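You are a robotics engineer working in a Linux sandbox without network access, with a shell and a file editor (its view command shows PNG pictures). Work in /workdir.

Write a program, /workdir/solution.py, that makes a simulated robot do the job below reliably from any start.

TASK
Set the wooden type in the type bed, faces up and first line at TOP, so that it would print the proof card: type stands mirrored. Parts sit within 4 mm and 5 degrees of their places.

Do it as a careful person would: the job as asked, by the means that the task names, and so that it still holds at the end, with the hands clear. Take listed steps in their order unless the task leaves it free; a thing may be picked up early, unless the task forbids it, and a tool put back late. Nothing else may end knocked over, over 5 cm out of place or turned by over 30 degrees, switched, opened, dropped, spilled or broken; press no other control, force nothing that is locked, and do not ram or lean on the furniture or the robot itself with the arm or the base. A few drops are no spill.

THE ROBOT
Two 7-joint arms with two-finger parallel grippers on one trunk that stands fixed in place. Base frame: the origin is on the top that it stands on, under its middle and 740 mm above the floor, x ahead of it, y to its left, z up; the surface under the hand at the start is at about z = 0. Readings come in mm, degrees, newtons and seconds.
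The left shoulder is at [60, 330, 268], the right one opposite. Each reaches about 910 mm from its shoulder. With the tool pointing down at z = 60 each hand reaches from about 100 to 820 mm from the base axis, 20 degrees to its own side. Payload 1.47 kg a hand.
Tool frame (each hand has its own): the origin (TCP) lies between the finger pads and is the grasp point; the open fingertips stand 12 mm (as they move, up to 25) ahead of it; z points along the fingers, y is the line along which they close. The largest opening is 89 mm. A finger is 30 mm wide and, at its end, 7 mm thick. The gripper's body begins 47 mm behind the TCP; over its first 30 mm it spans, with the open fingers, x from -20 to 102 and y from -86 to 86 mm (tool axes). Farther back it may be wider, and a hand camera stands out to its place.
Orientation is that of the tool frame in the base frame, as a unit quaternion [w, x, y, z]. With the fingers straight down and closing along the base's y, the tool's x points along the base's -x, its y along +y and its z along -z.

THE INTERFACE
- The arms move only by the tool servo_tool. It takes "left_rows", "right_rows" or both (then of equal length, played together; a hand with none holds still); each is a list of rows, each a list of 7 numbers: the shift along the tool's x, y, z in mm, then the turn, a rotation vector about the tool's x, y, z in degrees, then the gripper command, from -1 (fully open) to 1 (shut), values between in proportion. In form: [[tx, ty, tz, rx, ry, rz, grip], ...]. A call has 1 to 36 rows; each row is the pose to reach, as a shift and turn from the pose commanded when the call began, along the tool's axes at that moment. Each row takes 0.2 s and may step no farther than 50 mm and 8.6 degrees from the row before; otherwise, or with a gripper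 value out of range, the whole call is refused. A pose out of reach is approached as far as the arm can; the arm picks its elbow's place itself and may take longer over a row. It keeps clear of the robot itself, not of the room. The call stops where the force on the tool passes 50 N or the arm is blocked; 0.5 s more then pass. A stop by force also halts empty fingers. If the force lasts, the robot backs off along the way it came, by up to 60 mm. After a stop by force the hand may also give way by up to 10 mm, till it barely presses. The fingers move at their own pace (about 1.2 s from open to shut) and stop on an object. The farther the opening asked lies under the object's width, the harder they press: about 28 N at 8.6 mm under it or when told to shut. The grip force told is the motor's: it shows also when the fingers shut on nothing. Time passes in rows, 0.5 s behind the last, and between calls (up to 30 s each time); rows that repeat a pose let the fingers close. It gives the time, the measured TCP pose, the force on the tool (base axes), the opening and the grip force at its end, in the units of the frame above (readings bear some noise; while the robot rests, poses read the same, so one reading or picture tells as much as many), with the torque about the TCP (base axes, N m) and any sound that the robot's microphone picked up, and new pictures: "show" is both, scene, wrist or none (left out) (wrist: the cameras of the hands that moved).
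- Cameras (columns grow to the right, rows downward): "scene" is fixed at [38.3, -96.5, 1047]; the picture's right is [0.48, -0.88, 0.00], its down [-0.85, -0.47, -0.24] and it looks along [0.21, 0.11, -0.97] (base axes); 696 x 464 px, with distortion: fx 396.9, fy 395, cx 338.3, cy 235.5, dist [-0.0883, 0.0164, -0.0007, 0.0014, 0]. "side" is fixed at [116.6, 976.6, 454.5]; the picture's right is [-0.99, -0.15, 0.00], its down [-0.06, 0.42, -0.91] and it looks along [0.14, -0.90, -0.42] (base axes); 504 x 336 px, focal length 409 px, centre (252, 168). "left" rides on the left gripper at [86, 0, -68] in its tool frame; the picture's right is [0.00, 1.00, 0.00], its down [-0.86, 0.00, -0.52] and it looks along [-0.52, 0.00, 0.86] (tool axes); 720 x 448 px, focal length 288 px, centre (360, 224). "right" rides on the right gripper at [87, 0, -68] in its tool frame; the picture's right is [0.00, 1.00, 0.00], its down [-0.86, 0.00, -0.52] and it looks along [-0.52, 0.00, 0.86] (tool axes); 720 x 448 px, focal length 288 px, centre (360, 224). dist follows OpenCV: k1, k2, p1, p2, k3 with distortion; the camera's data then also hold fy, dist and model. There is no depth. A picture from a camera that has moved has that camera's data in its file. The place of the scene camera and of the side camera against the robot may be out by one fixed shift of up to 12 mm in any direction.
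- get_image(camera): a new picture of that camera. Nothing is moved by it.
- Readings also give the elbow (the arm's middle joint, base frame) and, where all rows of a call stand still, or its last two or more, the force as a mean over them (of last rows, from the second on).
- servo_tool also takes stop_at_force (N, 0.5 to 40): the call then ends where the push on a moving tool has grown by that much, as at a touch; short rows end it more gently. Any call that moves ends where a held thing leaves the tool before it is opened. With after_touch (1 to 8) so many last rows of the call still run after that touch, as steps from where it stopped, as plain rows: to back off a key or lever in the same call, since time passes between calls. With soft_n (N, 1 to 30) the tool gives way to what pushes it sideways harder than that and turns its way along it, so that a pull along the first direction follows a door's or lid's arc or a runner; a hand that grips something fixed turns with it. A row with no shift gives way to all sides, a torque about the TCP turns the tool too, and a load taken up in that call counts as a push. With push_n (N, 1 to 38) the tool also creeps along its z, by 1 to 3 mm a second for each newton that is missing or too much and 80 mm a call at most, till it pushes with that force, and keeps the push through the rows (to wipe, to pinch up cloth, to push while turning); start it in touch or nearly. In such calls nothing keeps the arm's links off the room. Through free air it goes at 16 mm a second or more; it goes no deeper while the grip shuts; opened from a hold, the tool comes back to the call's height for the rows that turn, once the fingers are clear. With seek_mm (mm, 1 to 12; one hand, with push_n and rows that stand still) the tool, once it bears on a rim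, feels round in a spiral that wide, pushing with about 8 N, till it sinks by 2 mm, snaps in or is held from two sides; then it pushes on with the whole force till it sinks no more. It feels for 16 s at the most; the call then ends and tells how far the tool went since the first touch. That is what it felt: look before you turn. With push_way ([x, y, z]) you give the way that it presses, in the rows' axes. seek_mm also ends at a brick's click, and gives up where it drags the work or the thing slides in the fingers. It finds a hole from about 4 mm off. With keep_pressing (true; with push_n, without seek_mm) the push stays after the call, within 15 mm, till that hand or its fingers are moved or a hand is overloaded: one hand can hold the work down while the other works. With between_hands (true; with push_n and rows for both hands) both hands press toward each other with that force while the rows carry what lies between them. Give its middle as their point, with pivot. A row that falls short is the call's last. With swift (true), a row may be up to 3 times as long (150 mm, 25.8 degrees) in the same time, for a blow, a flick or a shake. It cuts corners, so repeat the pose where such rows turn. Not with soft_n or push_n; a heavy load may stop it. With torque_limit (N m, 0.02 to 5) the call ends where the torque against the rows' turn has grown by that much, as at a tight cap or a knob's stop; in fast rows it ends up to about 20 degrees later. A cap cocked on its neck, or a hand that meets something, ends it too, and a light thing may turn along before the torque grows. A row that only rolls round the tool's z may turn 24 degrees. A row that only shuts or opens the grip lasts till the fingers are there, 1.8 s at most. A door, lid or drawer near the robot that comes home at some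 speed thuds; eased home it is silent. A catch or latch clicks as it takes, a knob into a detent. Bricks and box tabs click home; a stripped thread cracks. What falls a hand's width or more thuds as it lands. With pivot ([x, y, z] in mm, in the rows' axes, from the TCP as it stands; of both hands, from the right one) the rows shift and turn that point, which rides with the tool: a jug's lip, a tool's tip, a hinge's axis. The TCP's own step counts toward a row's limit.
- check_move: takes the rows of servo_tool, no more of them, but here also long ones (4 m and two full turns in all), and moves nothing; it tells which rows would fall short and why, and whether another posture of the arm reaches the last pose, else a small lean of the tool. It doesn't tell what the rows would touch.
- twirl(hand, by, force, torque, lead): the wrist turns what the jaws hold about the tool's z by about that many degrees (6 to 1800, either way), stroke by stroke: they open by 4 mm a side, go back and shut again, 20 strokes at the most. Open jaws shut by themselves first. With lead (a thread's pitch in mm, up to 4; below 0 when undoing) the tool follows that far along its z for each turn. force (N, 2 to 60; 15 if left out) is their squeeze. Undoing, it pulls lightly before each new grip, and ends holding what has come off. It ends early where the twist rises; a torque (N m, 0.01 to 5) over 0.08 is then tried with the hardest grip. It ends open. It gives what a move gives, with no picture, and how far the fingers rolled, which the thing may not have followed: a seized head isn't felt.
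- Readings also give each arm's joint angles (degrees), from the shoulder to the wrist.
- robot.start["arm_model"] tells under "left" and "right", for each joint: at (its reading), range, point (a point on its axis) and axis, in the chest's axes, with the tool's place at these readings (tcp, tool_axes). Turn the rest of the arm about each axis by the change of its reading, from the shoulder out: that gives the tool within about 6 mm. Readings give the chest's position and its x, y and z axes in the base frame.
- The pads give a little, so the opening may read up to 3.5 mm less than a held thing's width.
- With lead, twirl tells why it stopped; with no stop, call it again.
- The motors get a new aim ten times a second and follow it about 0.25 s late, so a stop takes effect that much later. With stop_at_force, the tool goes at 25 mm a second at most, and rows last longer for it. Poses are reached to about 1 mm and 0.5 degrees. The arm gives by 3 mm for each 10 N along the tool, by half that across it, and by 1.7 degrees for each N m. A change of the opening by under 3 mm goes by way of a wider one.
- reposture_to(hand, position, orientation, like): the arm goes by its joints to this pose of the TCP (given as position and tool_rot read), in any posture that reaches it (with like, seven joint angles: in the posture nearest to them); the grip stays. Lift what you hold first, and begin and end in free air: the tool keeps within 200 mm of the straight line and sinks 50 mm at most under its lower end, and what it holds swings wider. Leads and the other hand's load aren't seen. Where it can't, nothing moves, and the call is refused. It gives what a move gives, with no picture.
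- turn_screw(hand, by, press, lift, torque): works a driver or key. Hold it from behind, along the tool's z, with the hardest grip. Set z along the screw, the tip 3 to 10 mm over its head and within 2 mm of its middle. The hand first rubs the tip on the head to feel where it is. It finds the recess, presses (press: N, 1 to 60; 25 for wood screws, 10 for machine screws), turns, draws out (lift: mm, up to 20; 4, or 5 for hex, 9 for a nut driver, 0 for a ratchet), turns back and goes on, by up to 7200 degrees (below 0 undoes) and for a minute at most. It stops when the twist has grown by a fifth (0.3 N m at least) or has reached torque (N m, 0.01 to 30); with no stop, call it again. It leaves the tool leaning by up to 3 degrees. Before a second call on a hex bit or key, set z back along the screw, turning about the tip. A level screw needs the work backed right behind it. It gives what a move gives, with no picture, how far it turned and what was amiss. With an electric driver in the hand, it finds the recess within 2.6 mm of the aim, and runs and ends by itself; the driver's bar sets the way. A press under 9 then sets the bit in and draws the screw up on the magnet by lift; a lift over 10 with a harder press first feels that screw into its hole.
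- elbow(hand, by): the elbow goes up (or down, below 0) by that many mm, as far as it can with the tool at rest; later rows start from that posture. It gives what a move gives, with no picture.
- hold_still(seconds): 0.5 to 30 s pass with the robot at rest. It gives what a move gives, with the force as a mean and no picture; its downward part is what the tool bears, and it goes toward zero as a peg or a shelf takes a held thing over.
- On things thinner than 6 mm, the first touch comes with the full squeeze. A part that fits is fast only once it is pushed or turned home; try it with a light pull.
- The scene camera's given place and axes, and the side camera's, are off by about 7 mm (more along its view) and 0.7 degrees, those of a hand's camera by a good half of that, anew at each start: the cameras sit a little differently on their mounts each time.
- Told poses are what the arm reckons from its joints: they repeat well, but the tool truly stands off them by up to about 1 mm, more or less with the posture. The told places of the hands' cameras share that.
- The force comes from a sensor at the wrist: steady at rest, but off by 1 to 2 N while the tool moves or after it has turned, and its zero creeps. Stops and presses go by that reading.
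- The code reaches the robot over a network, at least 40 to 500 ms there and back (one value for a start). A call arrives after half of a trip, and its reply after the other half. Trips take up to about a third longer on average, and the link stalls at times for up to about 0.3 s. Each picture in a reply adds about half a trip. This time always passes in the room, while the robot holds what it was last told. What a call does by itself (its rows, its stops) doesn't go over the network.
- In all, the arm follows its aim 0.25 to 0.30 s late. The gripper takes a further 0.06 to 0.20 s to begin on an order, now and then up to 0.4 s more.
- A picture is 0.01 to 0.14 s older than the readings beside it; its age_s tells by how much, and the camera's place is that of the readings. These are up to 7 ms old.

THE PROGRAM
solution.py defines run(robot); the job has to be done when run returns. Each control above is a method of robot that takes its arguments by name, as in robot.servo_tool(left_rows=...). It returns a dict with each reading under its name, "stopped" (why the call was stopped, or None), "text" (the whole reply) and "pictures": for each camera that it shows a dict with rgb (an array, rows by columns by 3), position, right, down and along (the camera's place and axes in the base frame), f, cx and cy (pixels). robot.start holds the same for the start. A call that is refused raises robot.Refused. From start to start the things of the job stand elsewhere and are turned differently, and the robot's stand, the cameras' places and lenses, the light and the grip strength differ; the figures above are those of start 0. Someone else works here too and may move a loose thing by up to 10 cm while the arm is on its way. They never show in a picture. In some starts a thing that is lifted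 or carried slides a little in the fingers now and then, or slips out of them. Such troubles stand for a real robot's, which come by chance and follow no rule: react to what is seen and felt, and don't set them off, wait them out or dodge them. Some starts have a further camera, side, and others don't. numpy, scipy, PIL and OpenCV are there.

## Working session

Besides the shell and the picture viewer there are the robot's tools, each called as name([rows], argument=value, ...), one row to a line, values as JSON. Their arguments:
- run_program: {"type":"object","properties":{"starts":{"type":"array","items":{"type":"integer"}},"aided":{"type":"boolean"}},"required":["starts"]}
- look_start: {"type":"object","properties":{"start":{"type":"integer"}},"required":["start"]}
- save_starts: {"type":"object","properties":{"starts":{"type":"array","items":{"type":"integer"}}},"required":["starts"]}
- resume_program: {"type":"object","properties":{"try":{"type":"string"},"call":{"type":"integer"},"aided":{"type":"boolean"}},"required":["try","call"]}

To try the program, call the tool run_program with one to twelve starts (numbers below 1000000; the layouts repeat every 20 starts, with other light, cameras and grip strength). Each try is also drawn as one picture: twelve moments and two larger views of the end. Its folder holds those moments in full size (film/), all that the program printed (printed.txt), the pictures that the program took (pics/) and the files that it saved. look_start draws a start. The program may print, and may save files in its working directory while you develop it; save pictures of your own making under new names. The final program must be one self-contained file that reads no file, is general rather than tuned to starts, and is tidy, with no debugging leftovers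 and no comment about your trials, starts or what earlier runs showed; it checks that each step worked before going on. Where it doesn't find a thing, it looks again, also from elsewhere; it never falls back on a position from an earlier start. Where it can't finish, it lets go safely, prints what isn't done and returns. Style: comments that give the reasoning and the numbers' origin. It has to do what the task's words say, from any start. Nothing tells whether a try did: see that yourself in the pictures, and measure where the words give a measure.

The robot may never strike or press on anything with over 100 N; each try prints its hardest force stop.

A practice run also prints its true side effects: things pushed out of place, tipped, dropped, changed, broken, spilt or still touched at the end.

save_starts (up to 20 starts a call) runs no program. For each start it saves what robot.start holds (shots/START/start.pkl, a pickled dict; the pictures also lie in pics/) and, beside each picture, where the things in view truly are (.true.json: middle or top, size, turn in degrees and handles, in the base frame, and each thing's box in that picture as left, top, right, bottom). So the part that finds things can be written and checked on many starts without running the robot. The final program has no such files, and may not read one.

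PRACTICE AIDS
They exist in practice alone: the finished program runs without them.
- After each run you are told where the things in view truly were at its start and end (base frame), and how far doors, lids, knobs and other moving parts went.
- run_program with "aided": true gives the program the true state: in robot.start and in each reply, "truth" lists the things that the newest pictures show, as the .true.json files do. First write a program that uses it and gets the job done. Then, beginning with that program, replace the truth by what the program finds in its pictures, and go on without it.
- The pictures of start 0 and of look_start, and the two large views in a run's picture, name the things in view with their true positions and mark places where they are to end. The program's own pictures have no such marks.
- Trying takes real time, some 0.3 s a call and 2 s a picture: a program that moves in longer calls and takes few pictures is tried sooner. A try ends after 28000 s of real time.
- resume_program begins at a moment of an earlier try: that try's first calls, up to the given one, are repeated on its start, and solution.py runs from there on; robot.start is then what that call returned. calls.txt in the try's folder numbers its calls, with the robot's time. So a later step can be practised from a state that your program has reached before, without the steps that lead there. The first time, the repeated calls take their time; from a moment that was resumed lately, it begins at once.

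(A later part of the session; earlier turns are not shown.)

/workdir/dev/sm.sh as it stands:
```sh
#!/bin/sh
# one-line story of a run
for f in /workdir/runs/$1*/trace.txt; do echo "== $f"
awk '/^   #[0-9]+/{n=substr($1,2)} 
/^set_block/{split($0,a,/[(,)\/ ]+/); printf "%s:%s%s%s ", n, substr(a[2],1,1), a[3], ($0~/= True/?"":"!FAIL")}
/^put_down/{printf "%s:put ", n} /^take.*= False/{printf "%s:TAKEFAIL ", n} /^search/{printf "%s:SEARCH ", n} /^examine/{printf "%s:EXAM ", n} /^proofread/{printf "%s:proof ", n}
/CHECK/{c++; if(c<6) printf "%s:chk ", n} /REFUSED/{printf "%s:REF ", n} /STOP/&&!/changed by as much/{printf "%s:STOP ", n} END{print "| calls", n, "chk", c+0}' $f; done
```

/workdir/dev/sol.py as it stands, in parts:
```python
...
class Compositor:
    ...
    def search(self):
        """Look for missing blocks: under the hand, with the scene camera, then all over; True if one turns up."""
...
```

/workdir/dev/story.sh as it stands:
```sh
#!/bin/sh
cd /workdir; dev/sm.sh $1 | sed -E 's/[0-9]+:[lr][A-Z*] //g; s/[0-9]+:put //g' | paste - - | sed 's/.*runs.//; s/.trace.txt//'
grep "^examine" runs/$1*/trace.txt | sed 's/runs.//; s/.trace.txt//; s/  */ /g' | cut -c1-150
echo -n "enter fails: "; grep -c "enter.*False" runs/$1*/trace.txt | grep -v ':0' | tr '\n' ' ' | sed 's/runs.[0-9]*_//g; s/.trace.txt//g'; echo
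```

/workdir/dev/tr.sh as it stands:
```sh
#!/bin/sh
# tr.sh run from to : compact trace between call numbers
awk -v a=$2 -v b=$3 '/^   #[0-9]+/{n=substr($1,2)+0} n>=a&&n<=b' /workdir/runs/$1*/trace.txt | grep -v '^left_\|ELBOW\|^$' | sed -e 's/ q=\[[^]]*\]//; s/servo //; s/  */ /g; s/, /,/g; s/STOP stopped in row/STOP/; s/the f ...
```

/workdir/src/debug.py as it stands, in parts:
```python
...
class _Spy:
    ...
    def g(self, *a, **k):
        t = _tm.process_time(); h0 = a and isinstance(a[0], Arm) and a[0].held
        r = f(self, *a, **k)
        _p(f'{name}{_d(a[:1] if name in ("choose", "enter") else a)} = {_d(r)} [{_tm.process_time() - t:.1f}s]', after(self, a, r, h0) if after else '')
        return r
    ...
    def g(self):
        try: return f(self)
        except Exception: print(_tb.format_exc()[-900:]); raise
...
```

run_program(starts=[52,112,107,100,101,104,105,108,109,106,119,103], aided=true)

```text
start 52: the program ran to its end; ended at 965 s after 519 calls; force stops 0; side effects: none; picture: runs/014_start52/film.png
truly, at the start (base frame, mm): letter c type block middle [84.0, -196.0, 12.0], turned -60.0 degrees; letter r type block middle [482.0, 111.0, 12.0], turned -76.0 degrees; letter a type block middle [425.0, -510.0, 12.0], turned 5.0 degrees; letter f type block middle [312.0, -287.0, 12.0], turned -159.0 degrees; letter t type block middle [241.0, 344.0, 12.0], turned -26.0 degrees; letter w type block middle [405.0, 202.0, 12.0], turned 97.0 degrees; letter i type block middle [396.0, -406.0, 12.0], turned -82.0 degrees; letter t type block middle [3.0, -421.0, 12.0], turned 119.0 degrees; letter h type block middle [127.0, 5.0, 12.0], turned 83.0 degrees; heart type block middle [164.0, 260.0, 12.0],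 turned -58.0 degrees; letter h type block middle [267.0, -420.0, 12.0], turned 82.0 degrees; letter e type block middle [84.0, -131.0, 12.0], turned 152.0 degrees; letter a type block middle [92.0, 151.0, 12.0], turned 105.0 degrees; letter r type block middle [414.0, 124.0, 12.0], turned 105.0 degrees; letter t type block middle [519.0, -363.0, 12.0], turned -174.0 degrees; proof card middle [564.0, -121.0, 107.0], turned -84.0 degrees
truly, at the end (base frame, mm): letter c type block middle [339.0, -181.0, 18.0], turned -90.0 degrees; letter r type block middle [219.0, -87.0, 18.0], turned -90.0 degrees; letter a type block middle [339.0, -115.0, 18.0], turned -90.0 degrees; letter f type block middle [339.0, -84.0, 18.0], turned -90.0 degrees; letter t type block middle [279.0, -124.0, 18.0], turned -90.0 degrees; letter w type block middle [279.0, -177.0, 18.0], turned -90.0 degrees; letter i type block middle [279.0, -146.0, 18.0], turned -90.0 degrees; letter t type block middle [219.0, -57.0, 18.0], turned -90.0 degrees; letter h type block middle [219.0, -182.0, 18.0], turned -90.0 degrees; heart type block middle [279.0, -58.0, 18.0], turned -90.0 degrees; letter h type block middle [279.0, -94.0, 18.0], turned -90.0 degrees; letter e type block middle [219.0, -152.0, 18.0], turned -90.0 degrees; letter a type block middle [219.0, -120.0, 18.0], turned -90.0 degrees; letter r type block middle [339.0, -149.0, 18.0], turned -90.0 degrees; letter t type block middle [339.0, -57.0, 18.0], turned -90.0 degrees
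The proof reads: CRAFT / WITH(heart) / HEART
The H has slipped out of the fingers.
All lines are set and proofread.
EVAL worst 1.1 mm 0.1 deg 
real 1135 s; BED (279.3, -119.7, -90.06)

start 112: the program ran to its end; ended at 1059 s after 586 calls; force stops 0; side effects: none; picture: runs/014_start112/film.png
truly, at the start (base frame, mm): letter c type block middle [84.0, -196.0, 12.0], turned -60.0 degrees; letter r type block middle [482.0, 111.0, 12.0], turned -76.0 degrees; letter a type block middle [425.0, -511.0, 12.0], turned 5.0 degrees; letter f type block middle [312.0, -287.0, 12.0], turned -159.0 degrees; letter t type block middle [242.0, 344.0, 12.0], turned -26.0 degrees; letter w type block middle [405.0, 202.0, 12.0], turned 97.0 degrees; letter i type block middle [396.0, -406.0, 12.0], turned -82.0 degrees; letter t type block middle [3.0, -421.0, 12.0], turned 119.0 degrees; letter h type block middle [127.0, 5.0, 12.0], turned 83.0 degrees; heart type block middle [164.0, 260.0, 12.0], turned -58.0 degrees; letter h type block middle [267.0, -420.0, 12.0], turned 82.0 degrees; letter e type block middle [84.0, -131.0, 12.0], turned 152.0 degrees; letter a type block middle [92.0, 151.0, 12.0], turned 105.0 degrees; letter r type block middle [414.0, 124.0, 12.0], turned 105.0 degrees; letter t type block middle [519.0, -363.0, 12.0], turned -174.0 degrees; proof card middle [564.0, -121.0, 107.0], turned -84.0 degrees
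truly, at the end (base frame, mm): letter c type block middle [339.0, -181.0, 18.0], turned -90.0 degrees; letter r type block middle [219.0, -87.0, 18.0], turned -90.0 degrees; letter a type block middle [339.0, -114.0, 18.0], turned -90.0 degrees; letter f type block middle [339.0, -84.0, 18.0], turned -90.0 degrees; letter t type block middle [279.0, -124.0, 18.0], turned -90.0 degrees; letter w type block middle [279.0, -177.0, 18.0], turned -90.0 degrees; letter i type block middle [279.0, -146.0, 18.0], turned -90.0 degrees; letter t type block middle [219.0, -57.0, 18.0], turned -90.0 degrees; letter h type block middle [219.0, -182.0, 18.0], turned -90.0 degrees; heart type block middle [279.0, -58.0, 18.0], turned -90.0 degrees; letter h type block middle [279.0, -94.0, 18.0], turned -90.0 degrees; letter e type block middle [219.0, -152.0, 18.0], turned -90.0 degrees; letter a type block middle [219.0, -121.0, 18.0], turned -90.0 degrees; letter r type block middle [339.0, -149.0, 18.0], turned -90.0 degrees; letter t type block middle [339.0, -57.0, 18.0], turned -90.0 degrees
The proof reads: CRAFT / WITH(heart) / HEART
The H has slipped out of the fingers.
The H has slipped out of the fingers.
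The H has slipped out of the fingers.
The H has slipped out of the fingers.
All lines are set and proofread.
EVAL worst 1.4 mm 0.1 deg 
real 1244 s; BED (278.6, -120.2, -90.1)

start 107: the program ran to its end; ended at 676 s after 390 calls; force stops 0; side effects: none; picture: runs/014_start107/film.png
truly, at the start (base frame, mm): letter c type block middle [97.0, 223.0, 12.0], turned 142.0 degrees; letter r type block middle [428.0, 337.0, 12.0], turned 105.0 degrees; letter a type block middle [256.0, -34.0, 12.0], turned 51.0 degrees; letter f type block middle [98.0, 70.0, 12.0], turned -4.0 degrees; letter t type block middle [196.0, 364.0, 12.0], turned -82.0 degrees; letter w type block middle [542.0, 362.0, 12.0], turned -147.0 degrees; letter i type block middle [267.0, 318.0, 12.0], turned 96.0 degrees; letter t type block middle [159.0, 267.0, 12.0], turned -45.0 degrees; letter h type block middle [478.0, 410.0, 12.0], turned -105.0 degrees; heart type block middle [390.0, 454.0, 12.0], turned -77.0 degrees; letter h type block middle [143.0, -6.0, 12.0], turned 65.0 degrees; letter e type block middle [629.0, 223.0, 12.0], turned -77.0 degrees; letter a type block middle [510.0, 236.0, 12.0], turned -77.0 degrees; letter r type block middle [573.0, 303.0, 12.0], turned -20.0 degrees; letter t type block middle [210.0, -117.0, 12.0], turned -179.0 degrees; proof card middle [473.0, -47.0, 107.0], turned -130.0 degrees
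truly, at the end (base frame, mm): letter c type block middle [324.0, 57.0, 18.0], turned -135.0 degrees; letter r type block middle [347.0, 79.0, 18.0], turned -135.0 degrees; letter a type block middle [370.0, 103.0, 18.0], turned -135.0 degrees; letter f type block middle [392.0, 125.0, 18.0], turned -135.0 degrees; letter t type block middle [327.0, 229.0, 18.0], turned -135.0 degrees; letter w type block middle [284.0, 102.0, 18.0], turned -135.0 degrees; letter i type block middle [307.0, 124.0, 18.0], turned 45.0 degrees; letter t type block middle [322.0, 139.0, 18.0], turned -135.0 degrees; letter h type block middle [239.0, 141.0, 18.0], turned -135.0 degrees; heart type block middle [368.0, 186.0, 18.0], turned -135.0 degrees; letter h type block middle [343.0, 161.0, 18.0], turned -135.0 degrees; letter e type block middle [259.0, 162.0, 18.0], turned -135.0 degrees; letter a type block middle [281.0, 183.0, 18.0], turned -135.0 degrees; letter r type block middle [306.0, 208.0, 18.0], turned -135.0 degrees; letter t type block middle [412.0, 144.0, 18.0], turned -135.0 degrees
The proof reads: CRAFT / WITH(heart) / HEART
All lines are set and proofread.
EVAL worst 1.7 mm 0.1 deg 
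real 812 s; BED (323.7, 142.8, -134.92)

start 100: the program ran to its end; ended at 759 s after 396 calls; force stops 0; side effects: none; picture: runs/014_start100/film.png
truly, at the start (base frame, mm): letter c type block middle [114.0, -95.0, 12.0], turned 162.0 degrees; letter r type block middle [552.0, 415.0, 12.0], turned -176.0 degrees; letter a type block middle [264.0, -257.0, 12.0], turned -93.0 degrees; letter f type block middle [385.0, -190.0, 12.0], turned -124.0 degrees; letter t type block middle [435.0, 397.0, 12.0], turned 105.0 degrees; letter w type block middle [378.0, 329.0, 12.0], turned 9.0 degrees; letter i type block middle [135.0, 40.0, 12.0], turned -116.0 degrees; letter t type block middle [497.0, -134.0, 12.0], turned 158.0 degrees; letter h type block middle [428.0, 489.0, 12.0], turned 172.0 degrees; heart type block middle [175.0, 388.0, 12.0], turned 106.0 degrees; letter h type block middle [536.0, 15.0, 12.0], turned 78.0 degrees; letter e type block middle [204.0, 315.0, 12.0], turned 52.0 degrees; letter a type block middle [290.0, 336.0, 12.0], turned -36.0 degrees; letter r type block middle [114.0, 500.0, 12.0], turned 97.0 degrees; letter t type block middle [162.0, -270.0, 12.0], turned 96.0 degrees; proof card middle [625.0, 210.0, 107.0], turned -90.0 degrees
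truly, at the end (base frame, mm): letter c type block middle [389.0, 69.0, 18.0], turned -90.0 degrees; letter r type block middle [389.0, 101.0, 18.0], turned -90.0 degrees; letter a type block middle [269.0, 129.0, 18.0], turned -90.0 degrees; letter f type block middle [389.0, 166.0, 18.0], turned -90.0 degrees; letter t type block middle [269.0, 193.0, 18.0], turned -90.0 degrees; letter w type block middle [329.0, 72.0, 18.0], turned -90.0 degrees; letter i type block middle [329.0, 104.0, 18.0], turned -90.0 degrees; letter t type block middle [389.0, 193.0, 18.0], turned -90.0 degrees; letter h type block middle [269.0, 68.0, 18.0], turned -90.0 degrees; heart type block middle [329.0, 192.0, 18.0], turned -90.0 degrees; letter h type block middle [329.0, 156.0, 18.0], turned -90.0 degrees; letter e type block middle [269.0, 98.0, 18.0], turned -90.0 degrees; letter a type block middle [389.0, 135.0, 18.0], turned -90.0 degrees; letter r type block middle [269.0, 163.0, 18.0], turned -90.0 degrees; letter t type block middle [329.0, 126.0, 18.0], turned -90.0 degrees
The proof reads: CRAFT / WITH(heart) / HEART
All lines are set and proofread.
EVAL worst 1.4 mm 0.0 deg 
real 905 s; BED (329.1, 129.4, -89.98)

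start 101: the program ran to its end; ended at 769 s after 449 calls; force stops 0; side effects: none; picture: runs/014_start101/film.png
truly, at the start (base frame, mm): letter c type block middle [250.0, -144.0, 12.0], turned 63.0 degrees; letter r type block middle [170.0, 477.0, 12.0], turned -79.0 degrees; letter a type block middle [462.0, -88.0, 12.0], turned 40.0 degrees; letter f type block middle [353.0, -64.0, 12.0], turned 95.0 degrees; letter t type block middle [366.0, 342.0, 12.0], turned -71.0 degrees; letter w type block middle [218.0, 318.0, 12.0], turned -152.0 degrees; letter i type block middle [185.0, 21.0, 12.0], turned -102.0 degrees; letter t type block middle [95.0, -195.0, 12.0], turned 17.0 degrees; letter h type block middle [419.0, 287.0, 12.0], turned -180.0 degrees; heart type block middle [430.0, 478.0, 12.0], turned -174.0 degrees; letter h type block middle [139.0, -74.0, 12.0], turned 119.0 degrees; letter e type block middle [153.0, 148.0, 12.0], turned 124.0 degrees; letter a type block middle [353.0, 492.0, 12.0], turned 66.0 degrees; letter r type block middle [515.0, 414.0, 12.0], turned -160.0 degrees; letter t type block middle [259.0, -284.0, 12.0], turned -43.0 degrees; proof card middle [599.0, 131.0, 107.0], turned -92.0 degrees
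truly, at the end (base frame, mm): letter c type block middle [389.0, 69.0, 18.0], turned -90.0 degrees; letter r type block middle [269.0, 163.0, 18.0], turned -90.0 degrees; letter a type block middle [269.0, 130.0, 18.0], turned -90.0 degrees; letter f type block middle [389.0, 166.0, 18.0], turned -90.0 degrees; letter t type block middle [389.0, 193.0, 18.0], turned -90.0 degrees; letter w type block middle [329.0, 73.0, 18.0], turned -90.0 degrees; letter i type block middle [329.0, 104.0, 18.0], turned -90.0 degrees; letter t type block middle [329.0, 126.0, 18.0], turned -90.0 degrees; letter h type block middle [329.0, 156.0, 18.0], turned -90.0 degrees; heart type block middle [329.0, 192.0, 18.0], turned -90.0 degrees; letter h type block middle [269.0, 68.0, 18.0], turned -90.0 degrees; letter e type block middle [269.0, 98.0, 18.0], turned -90.0 degrees; letter a type block middle [389.0, 136.0, 18.0], turned -90.0 degrees; letter r type block middle [389.0, 101.0, 18.0], turned -90.0 degrees; letter t type block middle [269.0, 193.0, 18.0], turned -90.0 degrees
The proof reads: CRAFT / WITH(heart) / HEART
The H has slipped out of the fingers.
The T has slipped out of the fingers.
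The R has slipped out of the fingers.
All lines are set and proofread.
EVAL worst 1.5 mm 0.4 deg 
real 927 s; BED (328.7, 130.0, -89.62)

start 104: the program ran to its end; ended at 718 s after 403 calls; force stops 0; side effects: none; picture: runs/014_start104/film.png
truly, at the start (base frame, mm): letter c type block middle [116.0, -233.0, 12.0], turned -173.0 degrees; letter r type block middle [187.0, 537.0, 12.0], turned -80.0 degrees; letter a type block middle [387.0, -71.0, 12.0], turned 152.0 degrees; letter f type block middle [193.0, -156.0, 12.0], turned 70.0 degrees; letter t type block middle [434.0, 467.0, 12.0], turned -37.0 degrees; letter w type block middle [280.0, 297.0, 12.0], turned 142.0 degrees; letter i type block middle [366.0, -138.0, 12.0], turned -46.0 degrees; letter t type block middle [600.0, -77.0, 12.0], turned 39.0 degrees; letter h type block middle [157.0, 422.0, 12.0], turned 124.0 degrees; heart type block middle [543.0, 367.0, 12.0], turned -149.0 degrees; letter h type block middle [396.0, -302.0, 12.0], turned 36.0 degrees; letter e type block middle [470.0, 215.0, 12.0], turned -10.0 degrees; letter a type block middle [207.0, -11.0, 12.0], turned 155.0 degrees; letter r type block middle [311.0, 441.0, 12.0], turned 179.0 degrees; letter t type block middle [322.0, -52.0, 12.0], turned 90.0 degrees; proof card middle [595.0, 167.0, 107.0], turned -87.0 degrees
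truly, at the end (base frame, mm): letter c type block middle [389.0, 69.0, 18.0], turned -90.0 degrees; letter r type block middle [389.0, 101.0, 18.0], turned -90.0 degrees; letter a type block middle [389.0, 134.0, 18.0], turned -90.0 degrees; letter f type block middle [389.0, 166.0, 18.0], turned -90.0 degrees; letter t type block middle [269.0, 193.0, 18.0], turned -90.0 degrees; letter w type block middle [329.0, 73.0, 18.0], turned -90.0 degrees; letter i type block middle [329.0, 104.0, 18.0], turned -90.0 degrees; letter t type block middle [329.0, 126.0, 18.0], turned -90.0 degrees; letter h type block middle [329.0, 156.0, 18.0], turned -90.0 degrees; heart type block middle [329.0, 192.0, 18.0], turned -90.0 degrees; letter h type block middle [269.0, 68.0, 18.0], turned -90.0 degrees; letter e type block middle [269.0, 98.0, 18.0], turned -90.0 degrees; letter a type block middle [269.0, 128.0, 18.0], turned -90.0 degrees; letter r type block middle [269.0, 163.0, 18.0], turned -90.0 degrees; letter t type block middle [389.0, 193.0, 18.0], turned -90.0 degrees
The proof reads: CRAFT / WITH(heart) / HEART
The F has slipped out of the fingers.
All lines are set and proofread.
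EVAL worst 1.7 mm 0.1 deg 
real 879 s; BED (329.2, 130.5, -89.9)

start 105: the program ran to its end; ended at 759 s after 376 calls; force stops 0; side effects: none; picture: runs/014_start105/film.png
truly, at the start (base frame, mm): letter c type block middle [385.0, 180.0, 12.0], turned 173.0 degrees; letter r type block middle [429.0, 296.0, 12.0], turned 35.0 degrees; letter a type block middle [435.0, -170.0, 12.0], turned -169.0 degrees; letter f type block middle [564.0, -256.0, 12.0], turned 70.0 degrees; letter t type block middle [479.0, 194.0, 12.0], turned 126.0 degrees; letter w type block middle [334.0, 326.0, 12.0], turned 135.0 degrees; letter i type block middle [166.0, -80.0, 12.0], turned -44.0 degrees; letter t type block middle [122.0, -236.0, 12.0], turned -49.0 degrees; letter h type block middle [516.0, 407.0, 12.0], turned 19.0 degrees; heart type block middle [289.0, 196.0, 12.0], turned 91.0 degrees; letter h type block middle [248.0, -217.0, 12.0], turned -37.0 degrees; letter e type block middle [210.0, 204.0, 12.0], turned -84.0 degrees; letter a type block middle [346.0, 402.0, 12.0], turned -3.0 degrees; letter r type block middle [83.0, 59.0, 12.0], turned 41.0 degrees; letter t type block middle [491.0, 17.0, 12.0], turned -121.0 degrees; proof card middle [621.0, 70.0, 107.0], turned -87.0 degrees
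truly, at the end (base frame, mm): letter c type block middle [389.0, -31.0, 18.0], turned -90.0 degrees; letter r type block middle [269.0, 63.0, 18.0], turned -90.0 degrees; letter a type block middle [269.0, 29.0, 18.0], turned -90.0 degrees; letter f type block middle [389.0, 66.0, 18.0], turned -90.0 degrees; letter t type block middle [329.0, 26.0, 18.0], turned -90.0 degrees; letter w type block middle [329.0, -28.0, 18.0], turned -90.0 degrees; letter i type block middle [329.0, 4.0, 18.0], turned -90.0 degrees; letter t type block middle [269.0, 93.0, 18.0], turned -90.0 degrees; letter h type block middle [329.0, 56.0, 18.0], turned -90.0 degrees; heart type block middle [329.0, 92.0, 18.0], turned -90.0 degrees; letter h type block middle [269.0, -32.0, 18.0], turned -90.0 degrees; letter e type block middle [269.0, -2.0, 18.0], turned -90.0 degrees; letter a type block middle [389.0, 34.0, 18.0], turned -90.0 degrees; letter r type block middle [389.0, 1.0, 18.0], turned -90.0 degrees; letter t type block middle [389.0, 93.0, 18.0], turned -90.0 degrees
The proof reads: CRAFT / WITH(heart) / HEART
All lines are set and proofread.
EVAL worst 1.4 mm 0.1 deg 
real 883 s; BED (329.3, 29.5, -89.94)

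start 108: the program ran to its end; ended at 734 s after 378 calls; force stops 0; side effects: none; picture: runs/014_start108/film.png
truly, at the start (base frame, mm): letter c type block middle [400.0, 248.0, 12.0], turned -89.0 degrees; letter r type block middle [311.0, 325.0, 12.0], turned 15.0 degrees; letter a type block middle [271.0, -123.0, 12.0], turned 12.0 degrees; letter f type block middle [398.0, -244.0, 12.0], turned -157.0 degrees; letter t type block middle [387.0, -62.0, 12.0], turned 120.0 degrees; letter w type block middle [159.0, 272.0, 12.0], turned -40.0 degrees; letter i type block middle [238.0, -216.0, 12.0], turned -39.0 degrees; letter t type block middle [200.0, -45.0, 12.0], turned -165.0 degrees; letter h type block middle [432.0, 479.0, 12.0], turned 114.0 degrees; heart type block middle [465.0, 342.0, 12.0], turned 177.0 degrees; letter h type block middle [112.0, -30.0, 12.0], turned 102.0 degrees; letter e type block middle [395.0, 403.0, 12.0], turned 84.0 degrees; letter a type block middle [519.0, 213.0, 12.0], turned -170.0 degrees; letter r type block middle [160.0, 50.0, 12.0], turned -137.0 degrees; letter t type block middle [321.0, -232.0, 12.0], turned -177.0 degrees; proof card middle [572.0, -14.0, 107.0], turned -101.0 degrees
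truly, at the end (base frame, mm): letter c type block middle [389.0, 19.0, 18.0], turned -90.0 degrees; letter r type block middle [389.0, 51.0, 18.0], turned -90.0 degrees; letter a type block middle [269.0, 79.0, 18.0], turned -90.0 degrees; letter f type block middle [389.0, 116.0, 18.0], turned -90.0 degrees; letter t type block middle [389.0, 143.0, 18.0], turned -90.0 degrees; letter w type block middle [329.0, 23.0, 18.0], turned -90.0 degrees; letter i type block middle [329.0, 54.0, 18.0], turned -90.0 degrees; letter t type block middle [269.0, 143.0, 18.0], turned -90.0 degrees; letter h type block middle [269.0, 18.0, 18.0], turned -90.0 degrees; heart type block middle [329.0, 142.0, 18.0], turned -90.0 degrees; letter h type block middle [329.0, 106.0, 18.0], turned -90.0 degrees; letter e type block middle [269.0, 48.0, 18.0], turned -90.0 degrees; letter a type block middle [389.0, 85.0, 18.0], turned -90.0 degrees; letter r type block middle [269.0, 113.0, 18.0], turned -90.0 degrees; letter t type block middle [329.0, 76.0, 18.0], turned -90.0 degrees
The proof reads: CRAFT / WITH(heart) / HEART
The (heart) has slipped out of the fingers.
The H has slipped out of the fingers.
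All lines are set and proofread.
EVAL worst 1.1 mm 0.2 deg 
real 914 s; BED (329.4, 80.2, -90.15)

start 109: the program ran to its end; ended at 851 s after 394 calls; force stops 0; side effects: none; picture: runs/014_start109/film.png
truly, at the start (base frame, mm): letter c type block middle [263.0, -21.0, 12.0], turned 94.0 degrees; letter r type block middle [346.0, 137.0, 12.0], turned -147.0 degrees; letter a type block middle [313.0, -410.0, 12.0], turned -99.0 degrees; letter f type block middle [332.0, -344.0, 12.0], turned 19.0 degrees; letter t type block middle [462.0, -136.0, 12.0], turned -96.0 degrees; letter w type block middle [339.0, 48.0, 12.0], turned 9.0 degrees; letter i type block middle [203.0, -321.0, 12.0], turned 127.0 degrees; letter t type block middle [153.0, -394.0, 12.0], turned -127.0 degrees; letter h type block middle [346.0, -13.0, 12.0], turned 110.0 degrees; heart type block middle [269.0, 85.0, 12.0], turned 38.0 degrees; letter h type block middle [574.0, -421.0, 12.0], turned 117.0 degrees; letter e type block middle [484.0, -9.0, 12.0], turned 126.0 degrees; letter a type block middle [478.0, 163.0, 12.0], turned 130.0 degrees; letter r type block middle [580.0, 16.0, 12.0], turned -43.0 degrees; letter t type block middle [310.0, -552.0, 12.0], turned -145.0 degrees; proof card middle [594.0, -199.0, 107.0], turned -90.0 degrees
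truly, at the end (base frame, mm): letter c type block middle [389.0, -231.0, 18.0], turned -90.0 degrees; letter r type block middle [389.0, -199.0, 18.0], turned -90.0 degrees; letter a type block middle [389.0, -166.0, 18.0], turned -90.0 degrees; letter f type block middle [389.0, -134.0, 18.0], turned -90.0 degrees; letter t type block middle [389.0, -107.0, 18.0], turned -90.0 degrees; letter w type block middle [329.0, -226.0, 18.0], turned -90.0 degrees; letter i type block middle [329.0, -196.0, 18.0], turned 90.0 degrees; letter t type block middle [329.0, -174.0, 18.0], turned -90.0 degrees; letter h type block middle [269.0, -232.0, 18.0], turned -90.0 degrees; heart type block middle [329.0, -108.0, 18.0], turned -90.0 degrees; letter h type block middle [329.0, -144.0, 18.0], turned -90.0 degrees; letter e type block middle [269.0, -202.0, 18.0], turned -90.0 degrees; letter a type block middle [269.0, -171.0, 18.0], turned -90.0 degrees; letter r type block middle [269.0, -137.0, 18.0], turned -90.0 degrees; letter t type block middle [269.0, -107.0, 18.0], turned -90.0 degrees
The proof reads: CRAFT / WITH(heart) / HEART
The C has slipped out of the fingers.
All lines are set and proofread.
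EVAL worst 1.6 mm 0.4 deg 
real 992 s; BED (329.2, -169.8, -89.65)

start 106: the program ran to its end; ended at 821 s after 456 calls; force stops 0; side effects: none; picture: runs/014_start106/film.png
truly, at the start (base frame, mm): letter c type block middle [543.0, -367.0, 12.0], turned 82.0 degrees; letter r type block middle [166.0, -164.0, 12.0], turned 62.0 degrees; letter a type block middle [172.0, -530.0, 12.0], turned 11.0 degrees; letter f type block middle [409.0, -295.0, 12.0], turned -62.0 degrees; letter t type block middle [115.0, 161.0, 12.0], turned -92.0 degrees; letter w type block middle [368.0, 178.0, 12.0], turned 170.0 degrees; letter i type block middle [303.0, -576.0, 12.0], turned -113.0 degrees; letter t type block middle [179.0, -358.0, 12.0], turned -47.0 degrees; letter h type block middle [192.0, 166.0, 12.0], turned -154.0 degrees; heart type block middle [354.0, 15.0, 12.0], turned 8.0 degrees; letter h type block middle [190.0, -238.0, 12.0], turned -89.0 degrees; letter e type block middle [227.0, 46.0, 12.0], turned 87.0 degrees; letter a type block middle [143.0, 87.0, 12.0], turned -127.0 degrees; letter r type block middle [157.0, -64.0, 12.0], turned 54.0 degrees; letter t type block middle [310.0, -456.0, 12.0], turned 61.0 degrees; proof card middle [603.0, -125.0, 107.0], turned -97.0 degrees
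truly, at the end (base frame, mm): letter c type block middle [389.0, -231.0, 18.0], turned -90.0 degrees; letter r type block middle [269.0, -137.0, 18.0], turned -90.0 degrees; letter a type block middle [269.0, -172.0, 18.0], turned -90.0 degrees; letter f type block middle [389.0, -134.0, 18.0], turned -90.0 degrees; letter t type block middle [269.0, -107.0, 18.0], turned -90.0 degrees; letter w type block middle [329.0, -226.0, 18.0], turned -90.0 degrees; letter i type block middle [329.0, -196.0, 18.0], turned -90.0 degrees; letter t type block middle [329.0, -174.0, 18.0], turned -90.0 degrees; letter h type block middle [329.0, -144.0, 18.0], turned -90.0 degrees; heart type block middle [329.0, -108.0, 18.0], turned -90.0 degrees; letter h type block middle [269.0, -232.0, 18.0], turned -90.0 degrees; letter e type block middle [269.0, -202.0, 18.0], turned -90.0 degrees; letter a type block middle [389.0, -165.0, 18.0], turned -90.0 degrees; letter r type block middle [389.0, -199.0, 18.0], turned -90.0 degrees; letter t type block middle [389.0, -107.0, 18.0], turned -90.0 degrees
The proof reads: CRAFT / WITH(heart) / HEART
The H has slipped out of the fingers.
The E has slipped out of the fingers.
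All lines are set and proofread.
EVAL worst 1.4 mm 0.4 deg 
real 1037 s; BED (329.1, -169.4, -89.63)

start 119: the program ran to its end; ended at 738 s after 411 calls; force stops 0; side effects: none; picture: runs/014_start119/film.png
truly, at the start (base frame, mm): letter c type block middle [282.0, -269.0, 12.0], turned 169.0 degrees; letter r type block middle [471.0, 229.0, 12.0], turned 26.0 degrees; letter a type block middle [114.0, -484.0, 12.0], turned -22.0 degrees; letter f type block middle [255.0, -354.0, 12.0], turned 175.0 degrees; letter t type block middle [174.0, -111.0, 12.0], turned 157.0 degrees; letter w type block middle [311.0, 275.0, 12.0], turned -72.0 degrees; letter i type block middle [358.0, -280.0, 12.0], turned -66.0 degrees; letter t type block middle [463.0, -268.0, 12.0], turned -89.0 degrees; letter h type block middle [149.0, 219.0, 12.0], turned -161.0 degrees; heart type block middle [87.0, 41.0, 12.0], turned -38.0 degrees; letter h type block middle [519.0, -204.0, 12.0], turned -120.0 degrees; letter e type block middle [225.0, 183.0, 12.0], turned 152.0 degrees; letter a type block middle [417.0, 298.0, 12.0], turned 97.0 degrees; letter r type block middle [285.0, 147.0, 12.0], turned 38.0 degrees; letter t type block middle [459.0, -415.0, 12.0], turned 144.0 degrees; proof card middle [559.0, 15.0, 107.0], turned -97.0 degrees
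truly, at the end (base frame, mm): letter c type block middle [389.0, -131.0, 18.0], turned -90.0 degrees; letter r type block middle [389.0, -99.0, 18.0], turned -90.0 degrees; letter a type block middle [389.0, -65.0, 18.0], turned -90.0 degrees; letter f type block middle [389.0, -34.0, 18.0], turned -90.0 degrees; letter t type block middle [389.0, -7.0, 18.0], turned -90.0 degrees; letter w type block middle [329.0, -128.0, 18.0], turned -90.0 degrees; letter i type block middle [329.0, -96.0, 18.0], turned -90.0 degrees; letter t type block middle [269.0, -7.0, 18.0], turned -90.0 degrees; letter h type block middle [329.0, -44.0, 18.0], turned -90.0 degrees; heart type block middle [329.0, -8.0, 18.0], turned -90.0 degrees; letter h type block middle [269.0, -132.0, 18.0], turned -90.0 degrees; letter e type block middle [269.0, -102.0, 18.0], turned -90.0 degrees; letter a type block middle [269.0, -70.0, 18.0], turned -90.0 degrees; letter r type block middle [269.0, -37.0, 18.0], turned -90.0 degrees; letter t type block middle [329.0, -74.0, 18.0], turned -90.0 degrees
The proof reads: CRAFT / WITH(heart) / HEART
The F has slipped out of the fingers.
All lines are set and proofread.
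EVAL worst 1.1 mm 0.1 deg 
real 942 s; BED (329.0, -70.0, -89.91)

start 103: the program ran to its end; ended at 681 s after 378 calls; force stops 0; side effects: none; picture: runs/014_start103/film.png
truly, at the start (base frame, mm): letter c type block middle [302.0, -182.0, 12.0], turned 28.0 degrees; letter r type block middle [402.0, 436.0, 12.0], turned 165.0 degrees; letter a type block middle [239.0, -261.0, 12.0], turned 119.0 degrees; letter f type block middle [270.0, -38.0, 12.0], turned 55.0 degrees; letter t type block middle [493.0, 222.0, 12.0], turned 36.0 degrees; letter w type block middle [243.0, 503.0, 12.0], turned 104.0 degrees; letter i type block middle [298.0, -333.0, 12.0], turned -34.0 degrees; letter t type block middle [43.0, -103.0, 12.0], turned -28.0 degrees; letter h type block middle [218.0, 300.0, 12.0], turned 105.0 degrees; heart type block middle [166.0, 173.0, 12.0], turned -163.0 degrees; letter h type block middle [506.0, -238.0, 12.0], turned -40.0 degrees; letter e type block middle [498.0, 331.0, 12.0], turned 74.0 degrees; letter a type block middle [334.0, 317.0, 12.0], turned -8.0 degrees; letter r type block middle [605.0, 316.0, 12.0], turned -163.0 degrees; letter t type block middle [402.0, -82.0, 12.0], turned -19.0 degrees; proof card middle [575.0, 15.0, 107.0], turned -88.0 degrees
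truly, at the end (base frame, mm): letter c type block middle [389.0, 69.0, 18.0], turned -90.0 degrees; letter r type block middle [389.0, 101.0, 18.0], turned -90.0 degrees; letter a type block middle [269.0, 128.0, 18.0], turned -90.0 degrees; letter f type block middle [389.0, 166.0, 18.0], turned -90.0 degrees; letter t type block middle [329.0, 126.0, 18.0], turned -90.0 degrees; letter w type block middle [329.0, 72.0, 18.0], turned -90.0 degrees; letter i type block middle [329.0, 104.0, 18.0], turned -90.0 degrees; letter t type block middle [269.0, 193.0, 18.0], turned -90.0 degrees; letter h type block middle [329.0, 156.0, 18.0], turned -90.0 degrees; heart type block middle [329.0, 192.0, 18.0], turned -90.0 degrees; letter h type block middle [269.0, 68.0, 18.0], turned -90.0 degrees; letter e type block middle [269.0, 98.0, 18.0], turned -90.0 degrees; letter a type block middle [389.0, 134.0, 18.0], turned -90.0 degrees; letter r type block middle [269.0, 163.0, 18.0], turned -90.0 degrees; letter t type block middle [389.0, 193.0, 18.0], turned -90.0 degrees
The proof reads: CRAFT / WITH(heart) / HEART
All lines are set and proofread.
EVAL worst 1.6 mm 0.3 deg 
real 832 s; BED (329.2, 128.9, -90.28)
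```

```bash
cd /workdir; dev/story.sh 014; grep -c CHECK runs/014*/trace.txt | grep -v ':0'; python - <<'E'
import re,glob
for f in sorted(glob.glob('runs/014*/trace.txt')):
    L=[re.sub(' +',' ',l.strip()) for l in open(f)];g=None;held=False
    for i,l in enumerate(L):
        if l.startswith('choose') and 'Grip' in l: g=l
        m=re.search(r'#(\d+) (\w+) .* t=(\S+) (\[.*?\]) F=.* w=([\d.]+)/([\d.]+)',l)
        if m:
            w,fo=float(m[5]),float(m[6])
            if w>10 and fo>8 and not held: held=True;t0=float(m[3]);n0=m[1];f0=fo
            elif held and w<10: print(f[9:18],n0,m[1],m[2],'dt %.1f'%(float(m[3])-t0),m[4],f0,g[g.find('Grip')+5:][:150].replace('tool ','').replace('open ',''));held=False
            elif fo<3: held=False
E
```

```text
014_start100	390:proof | calls 395 chk 0
014_start101	59:STOP 60:rH!FAIL 72:EXAM 72:SEARCH 104:rE!FAIL 116:EXAM 116:SEARCH 181:STOP 182:lT!FAIL 194:EXAM 194:SEARCH 218:STOP 219:lR!FAIL 222:SEARCH 444:proof | calls 448 chk 0
014_start103	118:EXAM 118:SEARCH 373:proof | calls 377 chk 0
014_start104	133:STOP 134:lF!FAIL 137:SEARCH 399:proof | calls 402 chk 0
014_start105	371:proof | calls 375 chk 0
014_start106	76:STOP 77:rH!FAIL 80:SEARCH 145:EXAM 145:TAKEFAIL 159:EXAM 159:TAKEFAIL 258:STOP 259:rE!FAIL 271:EXAM 271:SEARCH 451:proof | calls 455 chk 0
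014_start107	118:SEARCH 386:proof | calls 389 chk 0
014_start108	196:STOP 196:TAKEFAIL 199:SEARCH 270:STOP 271:lH!FAIL 274:SEARCH 374:proof | calls 377 chk 0
014_start109	56:SEARCH 81:STOP 82:rC!FAIL 94:EXAM 94:SEARCH 389:proof | calls 393 chk 0
014_start112	124:STOP 125:lH!FAIL 137:EXAM 137:SEARCH 163:EXAM 163:SEARCH 170:STOP 170:TAKEFAIL 182:EXAM 182:SEARCH 191:STOP 206:EXAM 206:SEARCH 228:EXAM 341:chk 580:proof | calls 585 chk 1
014_start119	339:STOP 339:TAKEFAIL 343:SEARCH 406:proof | calls 410 chk 0
014_start52	89:SEARCH 133:STOP 134:lH!FAIL 147:EXAM 147:SEARCH 168:EXAM 513:proof | calls 518 chk 0
014_start101:examine([239. 42.2 14. ]) = None [2.2s] -> H[246.9 54.5 24.6]@-110.8g0.7s0.70
014_start101:examine([268.3 106. 14. ]) = None [0.3s] -> None
014_start101:examine([375.6 311.8 14. ]) = None [2.5s] -> T[373.6 315.2 10.7]@-71.0g0.7s0.78
014_start103:examine([ 309. -305.1 14. ]) = None [0.2s] -> None
014_start106:examine([ 409.3 -294.4 10.6]) = None [1.7s] -> F[ 409.8 -294.7 10.7]@-60.9g0.7s0.75
014_start106:examine([ 409.8 -294.7 10.7]) = None [1.9s] -> F[ 409.8 -294.5 10.7]@-63.5g0.7s0.73
014_start106:examine([ 273.7 -107.5 14. ]) = None [2.4s] -> E[ 279.4 -105. 24.6]@-16.0g0.7s0.71
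014_start109:examine([ 382.4 -181.6 14. ]) = None [1.8s] -> C[ 380.4 -186.3 21.8]@-74.2up[-0.1 -0.2 1. ]g0.7s0.74
014_start112:examine([ 219.6 -167.6 14. ]) = None [2.2s] -> H[ 220.5 -177.7 26.5]@-35.9up[-1. 0.3 0. ]g0.7s0.82
014_start112:examine([204.8 49.4 14. ]) = None [2.1s] -> H[206.9 46.9 16. ]@-22.2up[-1. 0. 0.]g0.7s0.78
014_start112:examine([244.6 7.1 14. ]) = None [2.0s] -> H[245.3 6.4 12.7]@-170.1up[ 0. -0. -1.]g0.7s0.97
014_start112:examine([223.7 30.1 14. ]) = None [2.0s] -> H[224.3 30.1 12.7]@-24.2up[ 0. 0. -1.]g0.7s0.94
014_start112:examine([239.9 60.9 16. ]) = None [2.2s] -> H[238.4 60.7 16. ]@-164.6up[ 1. -0. -0.]g0.7s0.78
014_start52:examine([219.2 16.5 14. ]) = None [1.9s] -> H[221.4 10.7 18.5]@-174.1up[0. 1. 0.]g0.7s0.84
014_start52:examine([218.6 60.8 18.5]) = None [2.1s] -> H[218.6 61.6 18.5]@-112.3up[-0. -1. -0.]g0.7s0.80
enter fails: start105:1 start119:2 
runs/014_start112/trace.txt:1
start101/ 56 59 servo dt 6.9 [268.8, 72.0, 72.6] 28.2 right H[137.9 -73.6 10.7]@119.7g0.7s0.97 [137.9 -73.6 34.4]@-60.3 z[ 0. 0. -1.] 49.0 -> H/L2/1) [0.0s]
start101/ 178 181 servo dt 3.4 [388.9, 189.7, 72.0] 27.7 left T[365.5 344. 10.7]@-71.2g0.7s0.97 [365.5 344. 34.4]@-71.2 z[-0. -0. -1.] 49.0 -> T/L0/-1) [0.0s]
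start101/ 215 218 servo dt 4.1 [449.5, 182.0, 73.5] 27.7 left R[514.2 414.8 10.7]@-160.3g0.7s0.97 [516. 415.5 34.4]@19.7 z[-0. 0. -1.] 49.0 -> R/L0/1) [0.0s]
start104/ 130 133 servo dt 3.8 [265.4, -95.1, 74.2] 27.5 left F[ 193.9 -155.4 10.7]@70.3g0.6s0.98 [ 195.6 -150.7 34.4]@-109.7 z[ 0. -0. -1.] 49.0 -> F/L0/-1) [0.0s]
start106/ 73 76 servo dt 4.0 [313.9, -19.5, 73.7] 27.3 right H[191.3 166.2 10.7]@-153.4g0.6s0.97 [190. 165.6 34.4]@26.6 z[-0. 0. -1.] 49.0 -> H/L1/-1) [0.0s]
start106/ 255 258 servo dt 6.4 [277.2, -148.7, 74.0] 27.9 right E[226.7 46.1 10.7]@87.3g0.6s0.97 [226.5 41.6 34.4]@87.3 z[-0. 0. -1.] 49.0 -> E/L2/1) [0.0s]
start108/ 194 195 servo dt 1.6 [465.8, 343.2, 76.4] 21.9 left *[465.5 343.2 10.7]@177.3g0.7s0.97 [465.5 343.2 34.4]@-2.7 z[ 0. 0. -1.] 49.0 -> */L1/-1) [0.0s]
start108/ 267 270 servo dt 4.8 [271.6, -28.5, 75.9] 21.9 left H[209.8 -99.1 10.7]@111.6g0.7s0.96 [209.2 -97.7 34.4]@-68.4 z[ 0. 0. -1.] 49.0 -> H/L1/-1) [0.0s]
start109/ 78 81 servo dt 8.3 [390.0, -226.2, 72.5] 26.9 right C[263. -20.8 10.7]@94.8g0.6s0.99 [263. -20.8 34.4]@94.8 z[-0. -0. -1.] 49.0 -> C/L0/1) [0.0s]
start112/ 121 124 servo dt 7.2 [218.4, -177.1, 74.0] 27.7 left H[218.8 59.7 10.7]@71.5g0.7s0.96 [218.8 59.7 34.4]@71.5 z[ 0. -0. -1.] 49.0 -> H/L2/1) [0.0s]
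start112/ 187 191 servo dt 9.8 [250.7, 84.2, 54.9] 27.4 left H[245.3 6.4 12.7]@-170.1up[ 0. -0. -1.]g0.7s0.97 [248.5 -12. 38.7]@-80.1 z[-0.1 0.6 -0.8] 44.0 -> [-0. -1. -0.]) [0.1s]
start119/ 337 338 servo dt 1.7 [257.2, -354.3, 74.6] 28.6 right F[ 254.1 -354.2 10.6]@175.6g0.7s0.98 [ 257.2 -354.4 32.6]@-4.4 z[-0.2 0. -1. ] 49.0 -> [0. 0. 1.]) [0.1s]
start52/t 130 133 servo dt 5.3 [230.7, -71.0, 73.5] 26.7 left H[219.5 60.9 10.7]@72.1g0.6s0.97 [219.5 60.9 34.4]@72.1 z[ 0. -0. -1.] 49.0 -> H/L2/1) [0.0s]
```

```bash
cd /workdir; dev/tr.sh 014_start106 129 170 190 | grep -v "elbow\|pic \|^observe\|w=88"; echo; dev/tr.sh 014_start101 92 125 230 | grep -v "elbow\|pic \|w=88"; echo; dev/tr.sh 014_start112 163 171 200; grep CHECK runs/014_start112/trace.txt
```

```text
 #129 r n=5 t=234.1 [388.4,-107.7,82.1] F=[0.2,0.1,0.2] w=44.0/0.1 
set_block(right,T/L0/-1) = True 
choose((left,right)) = Grip(right F[ 409.9 -293.5 10.6]@-60.8g1.6s0.95 tool [ 412.3 -297.8 34.4]@-60.8 open 44.0 -> F/L0/-1) 
 #132 r n=21 t=239.4 [412.6,-298.0,75.9] F=[0.0,0.1,0.1] w=44.0/0.0 
choose((right)) = Grip(right F[ 409.3 -294.4 10.6]@-60.9g0.6s0.97 tool [ 411.7 -298.7 34.4]@-60.9 open 49.0 -> F/L0/-1) 
 #134 r n=4 t=241.3 [412.6,-297.8,75.8] F=[0.0,0.1,0.4] w=48.8/0.1 
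 #135 r n=11 t=244.3 [411.8,-298.6,37.3] F=[-0.7,-0.5,1.8] w=48.8/0.0 STOP 11 : force
 #136 r n=5 t=246.0 [411.5,-298.4,76.5] F=[-0.3,0.0,0.0] w=48.8/0.1 
examine([ 409.3 -294.4 10.6]) = None [1.7s] -> F[ 409.8 -294.7 10.7]@-60.9g0.7s0.75
take(Grip(right F[ 409.3 -294.4 10.6]@-60.9g0.6s0.97 tool [ 411.7 -298.7 34.4]@-60.9 open 49.0 -> F/L0/-1)) = False [1.7s] 
choose((left,right)) = Grip(right F[ 409.8 -294.7 10.7]@-60.9g0.7s0.75 tool [ 412.2 -299.1 34.4]@119.1 open 49.0 -> F/L0/-1) 
 #146 r n=4 t=260.6 [398.6,-271.9,114.8] F=[0.0,-0.5,0.2] w=48.8/0.1 
 #148 r n=3 t=262.0 [411.5,-299.3,75.7] F=[0.1,0.0,-0.4] w=48.8/0.1 
 #149 r n=11 t=264.9 [412.1,-298.8,37.3] F=[0.3,-0.6,1.3] w=48.8/0.0 STOP 11 : force
 #150 r n=5 t=266.6 [412.3,-298.8,76.5] F=[0.3,-0.1,0.1] w=48.8/0.0 
examine([ 409.8 -294.7 10.7]) = None [1.9s] -> F[ 409.8 -294.5 10.7]@-63.5g0.7s0.73
take(Grip(right F[ 409.8 -294.7 10.7]@-60.9g0.7s0.75 tool [ 412.2 -299.1 34.4]@119.1 open 49.0 -> F/L0/-1)) = False [1.9s] 
choose((left,right)) = Grip(right R[155.7 -63.5 10.7]@55.1g1.4s0.96 tool [154.6 -65.1 34.4]@55.1 open 49.0 -> R/L0/1) 
 #160 r n=4 t=286.1 [399.6,-272.4,114.8] F=[-0.1,0.0,0.0] w=48.8/0.1 
 #162 r n=12 t=289.3 [154.0,-66.1,76.7] F=[0.0,-0.2,-0.4] w=48.8/0.1 
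choose((right)) = Grip(right R[156.7 -63.2 10.7]@55.0g0.6s0.98 tool [155.5 -64.8 34.4]@55.0 open 49.0 -> R/L0/1) 
 #165 r n=11 t=294.1 [155.2,-64.7,34.8] F=[-0.1,-0.2,0.1] w=48.8/0.1 
 #166 r n=4 t=296.0 [155.2,-64.7,34.9] F=[-0.2,-0.4,0.2] w=36.7/27.1 
 #167 r n=5 t=297.7 [155.2,-65.2,77.3] F=[-0.1,-0.3,-0.1] w=36.7/26.6 
take(Grip(right R[156.7 -63.2 10.7]@55.0g0.6s0.98 tool [155.5 -64.8 34.4]@55.0 open 49.0 -> R/L0/1)) = True 
 #169 r n=20 t=302.5 [389.6,-192.1,72.8] F=[-0.1,-0.1,-0.3] w=36.7/27.1 
sight_held(right,view) = True R d [-0.26,0.05,-0.24] [0.0,0.2,-0.1] s 0.974

 #92 r n=11 t=150.9 [154.3,145.7,34.0] F=[-0.2,0.0,0.2] w=48.7/0.1 
 #93 r n=4 t=152.7 [154.7,145.7,34.2] F=[0.1,0.2,0.1] w=36.7/27.8 
 #94 r n=5 t=154.3 [155.3,145.5,76.2] F=[-0.1,0.0,-0.2] w=36.7/28.1 
take(Grip(right E[152.6 149.2 10.6]@123.8g0.7s0.95 tool [155.1 145.4 34.4]@-56.2 open 49.0 -> E/L2/1)) = True 
 #96 r n=20 t=159.2 [268.4,104.8,72.4] F=[-0.1,0.0,0.1] w=36.7/27.9 
sight_held(right,view) = True E d [0.33,-0.26,0.32] [0.0,-1.3,-0.1] s 0.935
observe(view) = () 
 #98 r n=12 t=162.4 [264.8,103.6,47.1] F=[-0.2,0.2,-0.3] w=36.7/28.2 
 #99 r n=13 t=165.6 [268.8,103.4,42.8] F=[1.1,-0.1,0.3] w=36.7/27.9 
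enter(right) = True 
 #100 r n=6 t=167.4 [268.8,99.6,43.6] F=[1.2,3.6,0.9] w=36.7/27.5 
 #101 r n=6 t=169.2 [268.7,99.8,40.7] F=[1.3,3.2,1.8] w=36.7/27.7 
put_in(right,E/L2/1,[328.6 129.6 -0.3]@-89.7,0) = True 
 #102 r n=4 t=170.8 [268.7,97.4,38.6] F=[-0.2,0.0,-0.1] w=43.9/0.2 
 #103 r n=5 t=172.5 [268.9,97.1,80.5] F=[0.5,-0.3,0.1] w=43.9/0.0 
observe(view) = () 
set_block(right,E/L2/1) = False 
observe(view) = (A[462.3 -86.5 10.6]@40.7g1.7s0.96,C[ 251. -144.2 10.7]@65.0g2.2s0.99) 
strays(view) = ([268.3 106. 14. ]) 
observe(view) = (H[269.3 67.9 16.6]@-89.8g0.8s0.97,E[268.7 97.1 16.6]@-89.9g0.8s0.96,I[183.8 20.7 10.6]@78.5g1.0s0.96) 
observe(view) = (A[462.2 -84.5 10.7]@40.0g1.9s0.98,C[ 251.2 -143.8 10.7]@65.0g2.7s0.97) 
observe(view) = (I[185.7 20.2 10.6]@78.6g0.7s0.94,E[268.8 97.7 16.9]@-89.4g0.9s0.94,H[269.5 68.4 16.9]@90.1g0.9s0.97,T[363.5 341.4 10.6]@-70.7g1.7s0.94) 
examine([268.3 106. 14. ]) = None -> None
search() = True 
choose((left,right)) = Grip(right C[ 251.5 -144.5 10.7]@64.1g1.4s0.96 tool [ 251.5 -144.5 34.4]@64.1 open 49.0 -> C/L0/1) 
 #117 r n=4 t=188.6 [243.4,108.6,114.4] F=[0.3,0.1,0.5] w=48.7/0.1 
 #119 r n=16 t=192.5 [250.7,-144.6,75.9] F=[0.2,0.0,0.3] w=48.7/0.1 
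observe(view) = (C[ 249.3 -144.3 10.7]@63.3g0.7s0.98) 
choose((right)) = Grip(right C[ 249.3 -144.3 10.7]@63.3g0.7s0.98 tool [ 249.3 -144.3 34.4]@63.3 open 49.0 -> C/L0/1) 
 #121 r n=11 t=195.5 [248.5,-144.4,34.6] F=[-0.2,0.0,-0.1] w=48.7/0.1 
 #122 r n=4 t=197.5 [248.6,-144.4,34.7] F=[-0.3,-0.3,0.2] w=36.7/27.5 
 #123 r n=5 t=199.1 [249.2,-144.3,77.3] F=[-0.2,0.0,-0.6] w=36.7/27.6 
take(Grip(right C[ 249.3 -144.3 10.7]@63.3g0.7s0.98 tool [ 249.3 -144.3 34.4]@63.3 open 49.0 -> C/L0/1)) = True 
 #125 r n=21 t=204.0 [388.7,73.4,72.5] F=[-0.4,-0.2,0.0] w=36.7/27.4 

 #163 pic left
observe(view) = (A[ 92.7 151.1 10.6]@105.5g0.6s0.98,*[164.6 261.5 10.6]@-57.7g1.2s0.99,R[416.3 123.5 10.7]@105.0g2.5s0.98,R[485.8 111.1 10.7]@-75.0g3.2s0.98) 
observe(view) = (A[ 91. 152.4 10.7]@105.4g1.8s0.96,*[163.6 262. 10.7]@-55.0g2.4s0.99) 
observe(view) = (A[ 91.6 150. 10.6]@105.6g1.1s0.97,E[ 82.6 -132.7 10.7]@150.0g2.4s0.98,C[ 81.8 -198.5 10.7]@-60.0g3.0s0.97) 
examine([204.8 49.4 14. ]) = None [2.1s] -> H[206.9 46.9 16. ]@-22.2up[-1. 0. 0.]g0.7s0.78
search() = True [2.2s] 
choose((left,right)) = Grip(left H[206.9 46.9 16. ]@-22.2up[-1. 0. 0.]g0.7s0.78 tool [224.4 38.4 38.5]@-25.9 z[-0.5 0.3 -0.8] open 49.0 -> [0. 0. 1.]) 
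 #164 l n=4 t=296.4 [222.3,68.0,115.6] F=[1.5,1.4,-2.1] w=48.7/0.0 
 #166 l n=14 t=299.9 [224.0,38.5,80.6] F=[2.0,1.6,-1.9] w=48.7/0.1 
 #167 l n=11 t=302.7 [224.2,38.1,38.5] F=[-0.1,0.0,0.3] w=48.7/0.1 
 #168 l n=4 t=304.8 [224.2,38.2,38.7] F=[-0.1,-0.6,0.7] w=36.9/28.1 
 #169 l n=5 t=306.4 [224.4,38.3,80.7] F=[-0.2,-0.1,-0.1] w=24.5/1.1 
 #170 l n=2 t=307.3 [223.6,38.3,83.3] F=[0.4,-0.5,0.4] w=0.0/18.1 STOP 2 : the held thing left the tool; the commanded pose is now the measured one 
take(Grip(left H[206.9 46.9 16. ]@-22.2up[-1. 0. 0.]g0.7s0.78 tool [224.4 38.4 38.5]@-25.9 z[-0.5 0.3 -0.8] open 49.0 -> [0. 0. 1.])) = False 
   #341 CHECK right hand would fall short: row 31 (row 31: the arm would meet the robot's body; short by 14.0 mm and 0.0 degrees; another posture of the arm reaches the last pose)
```

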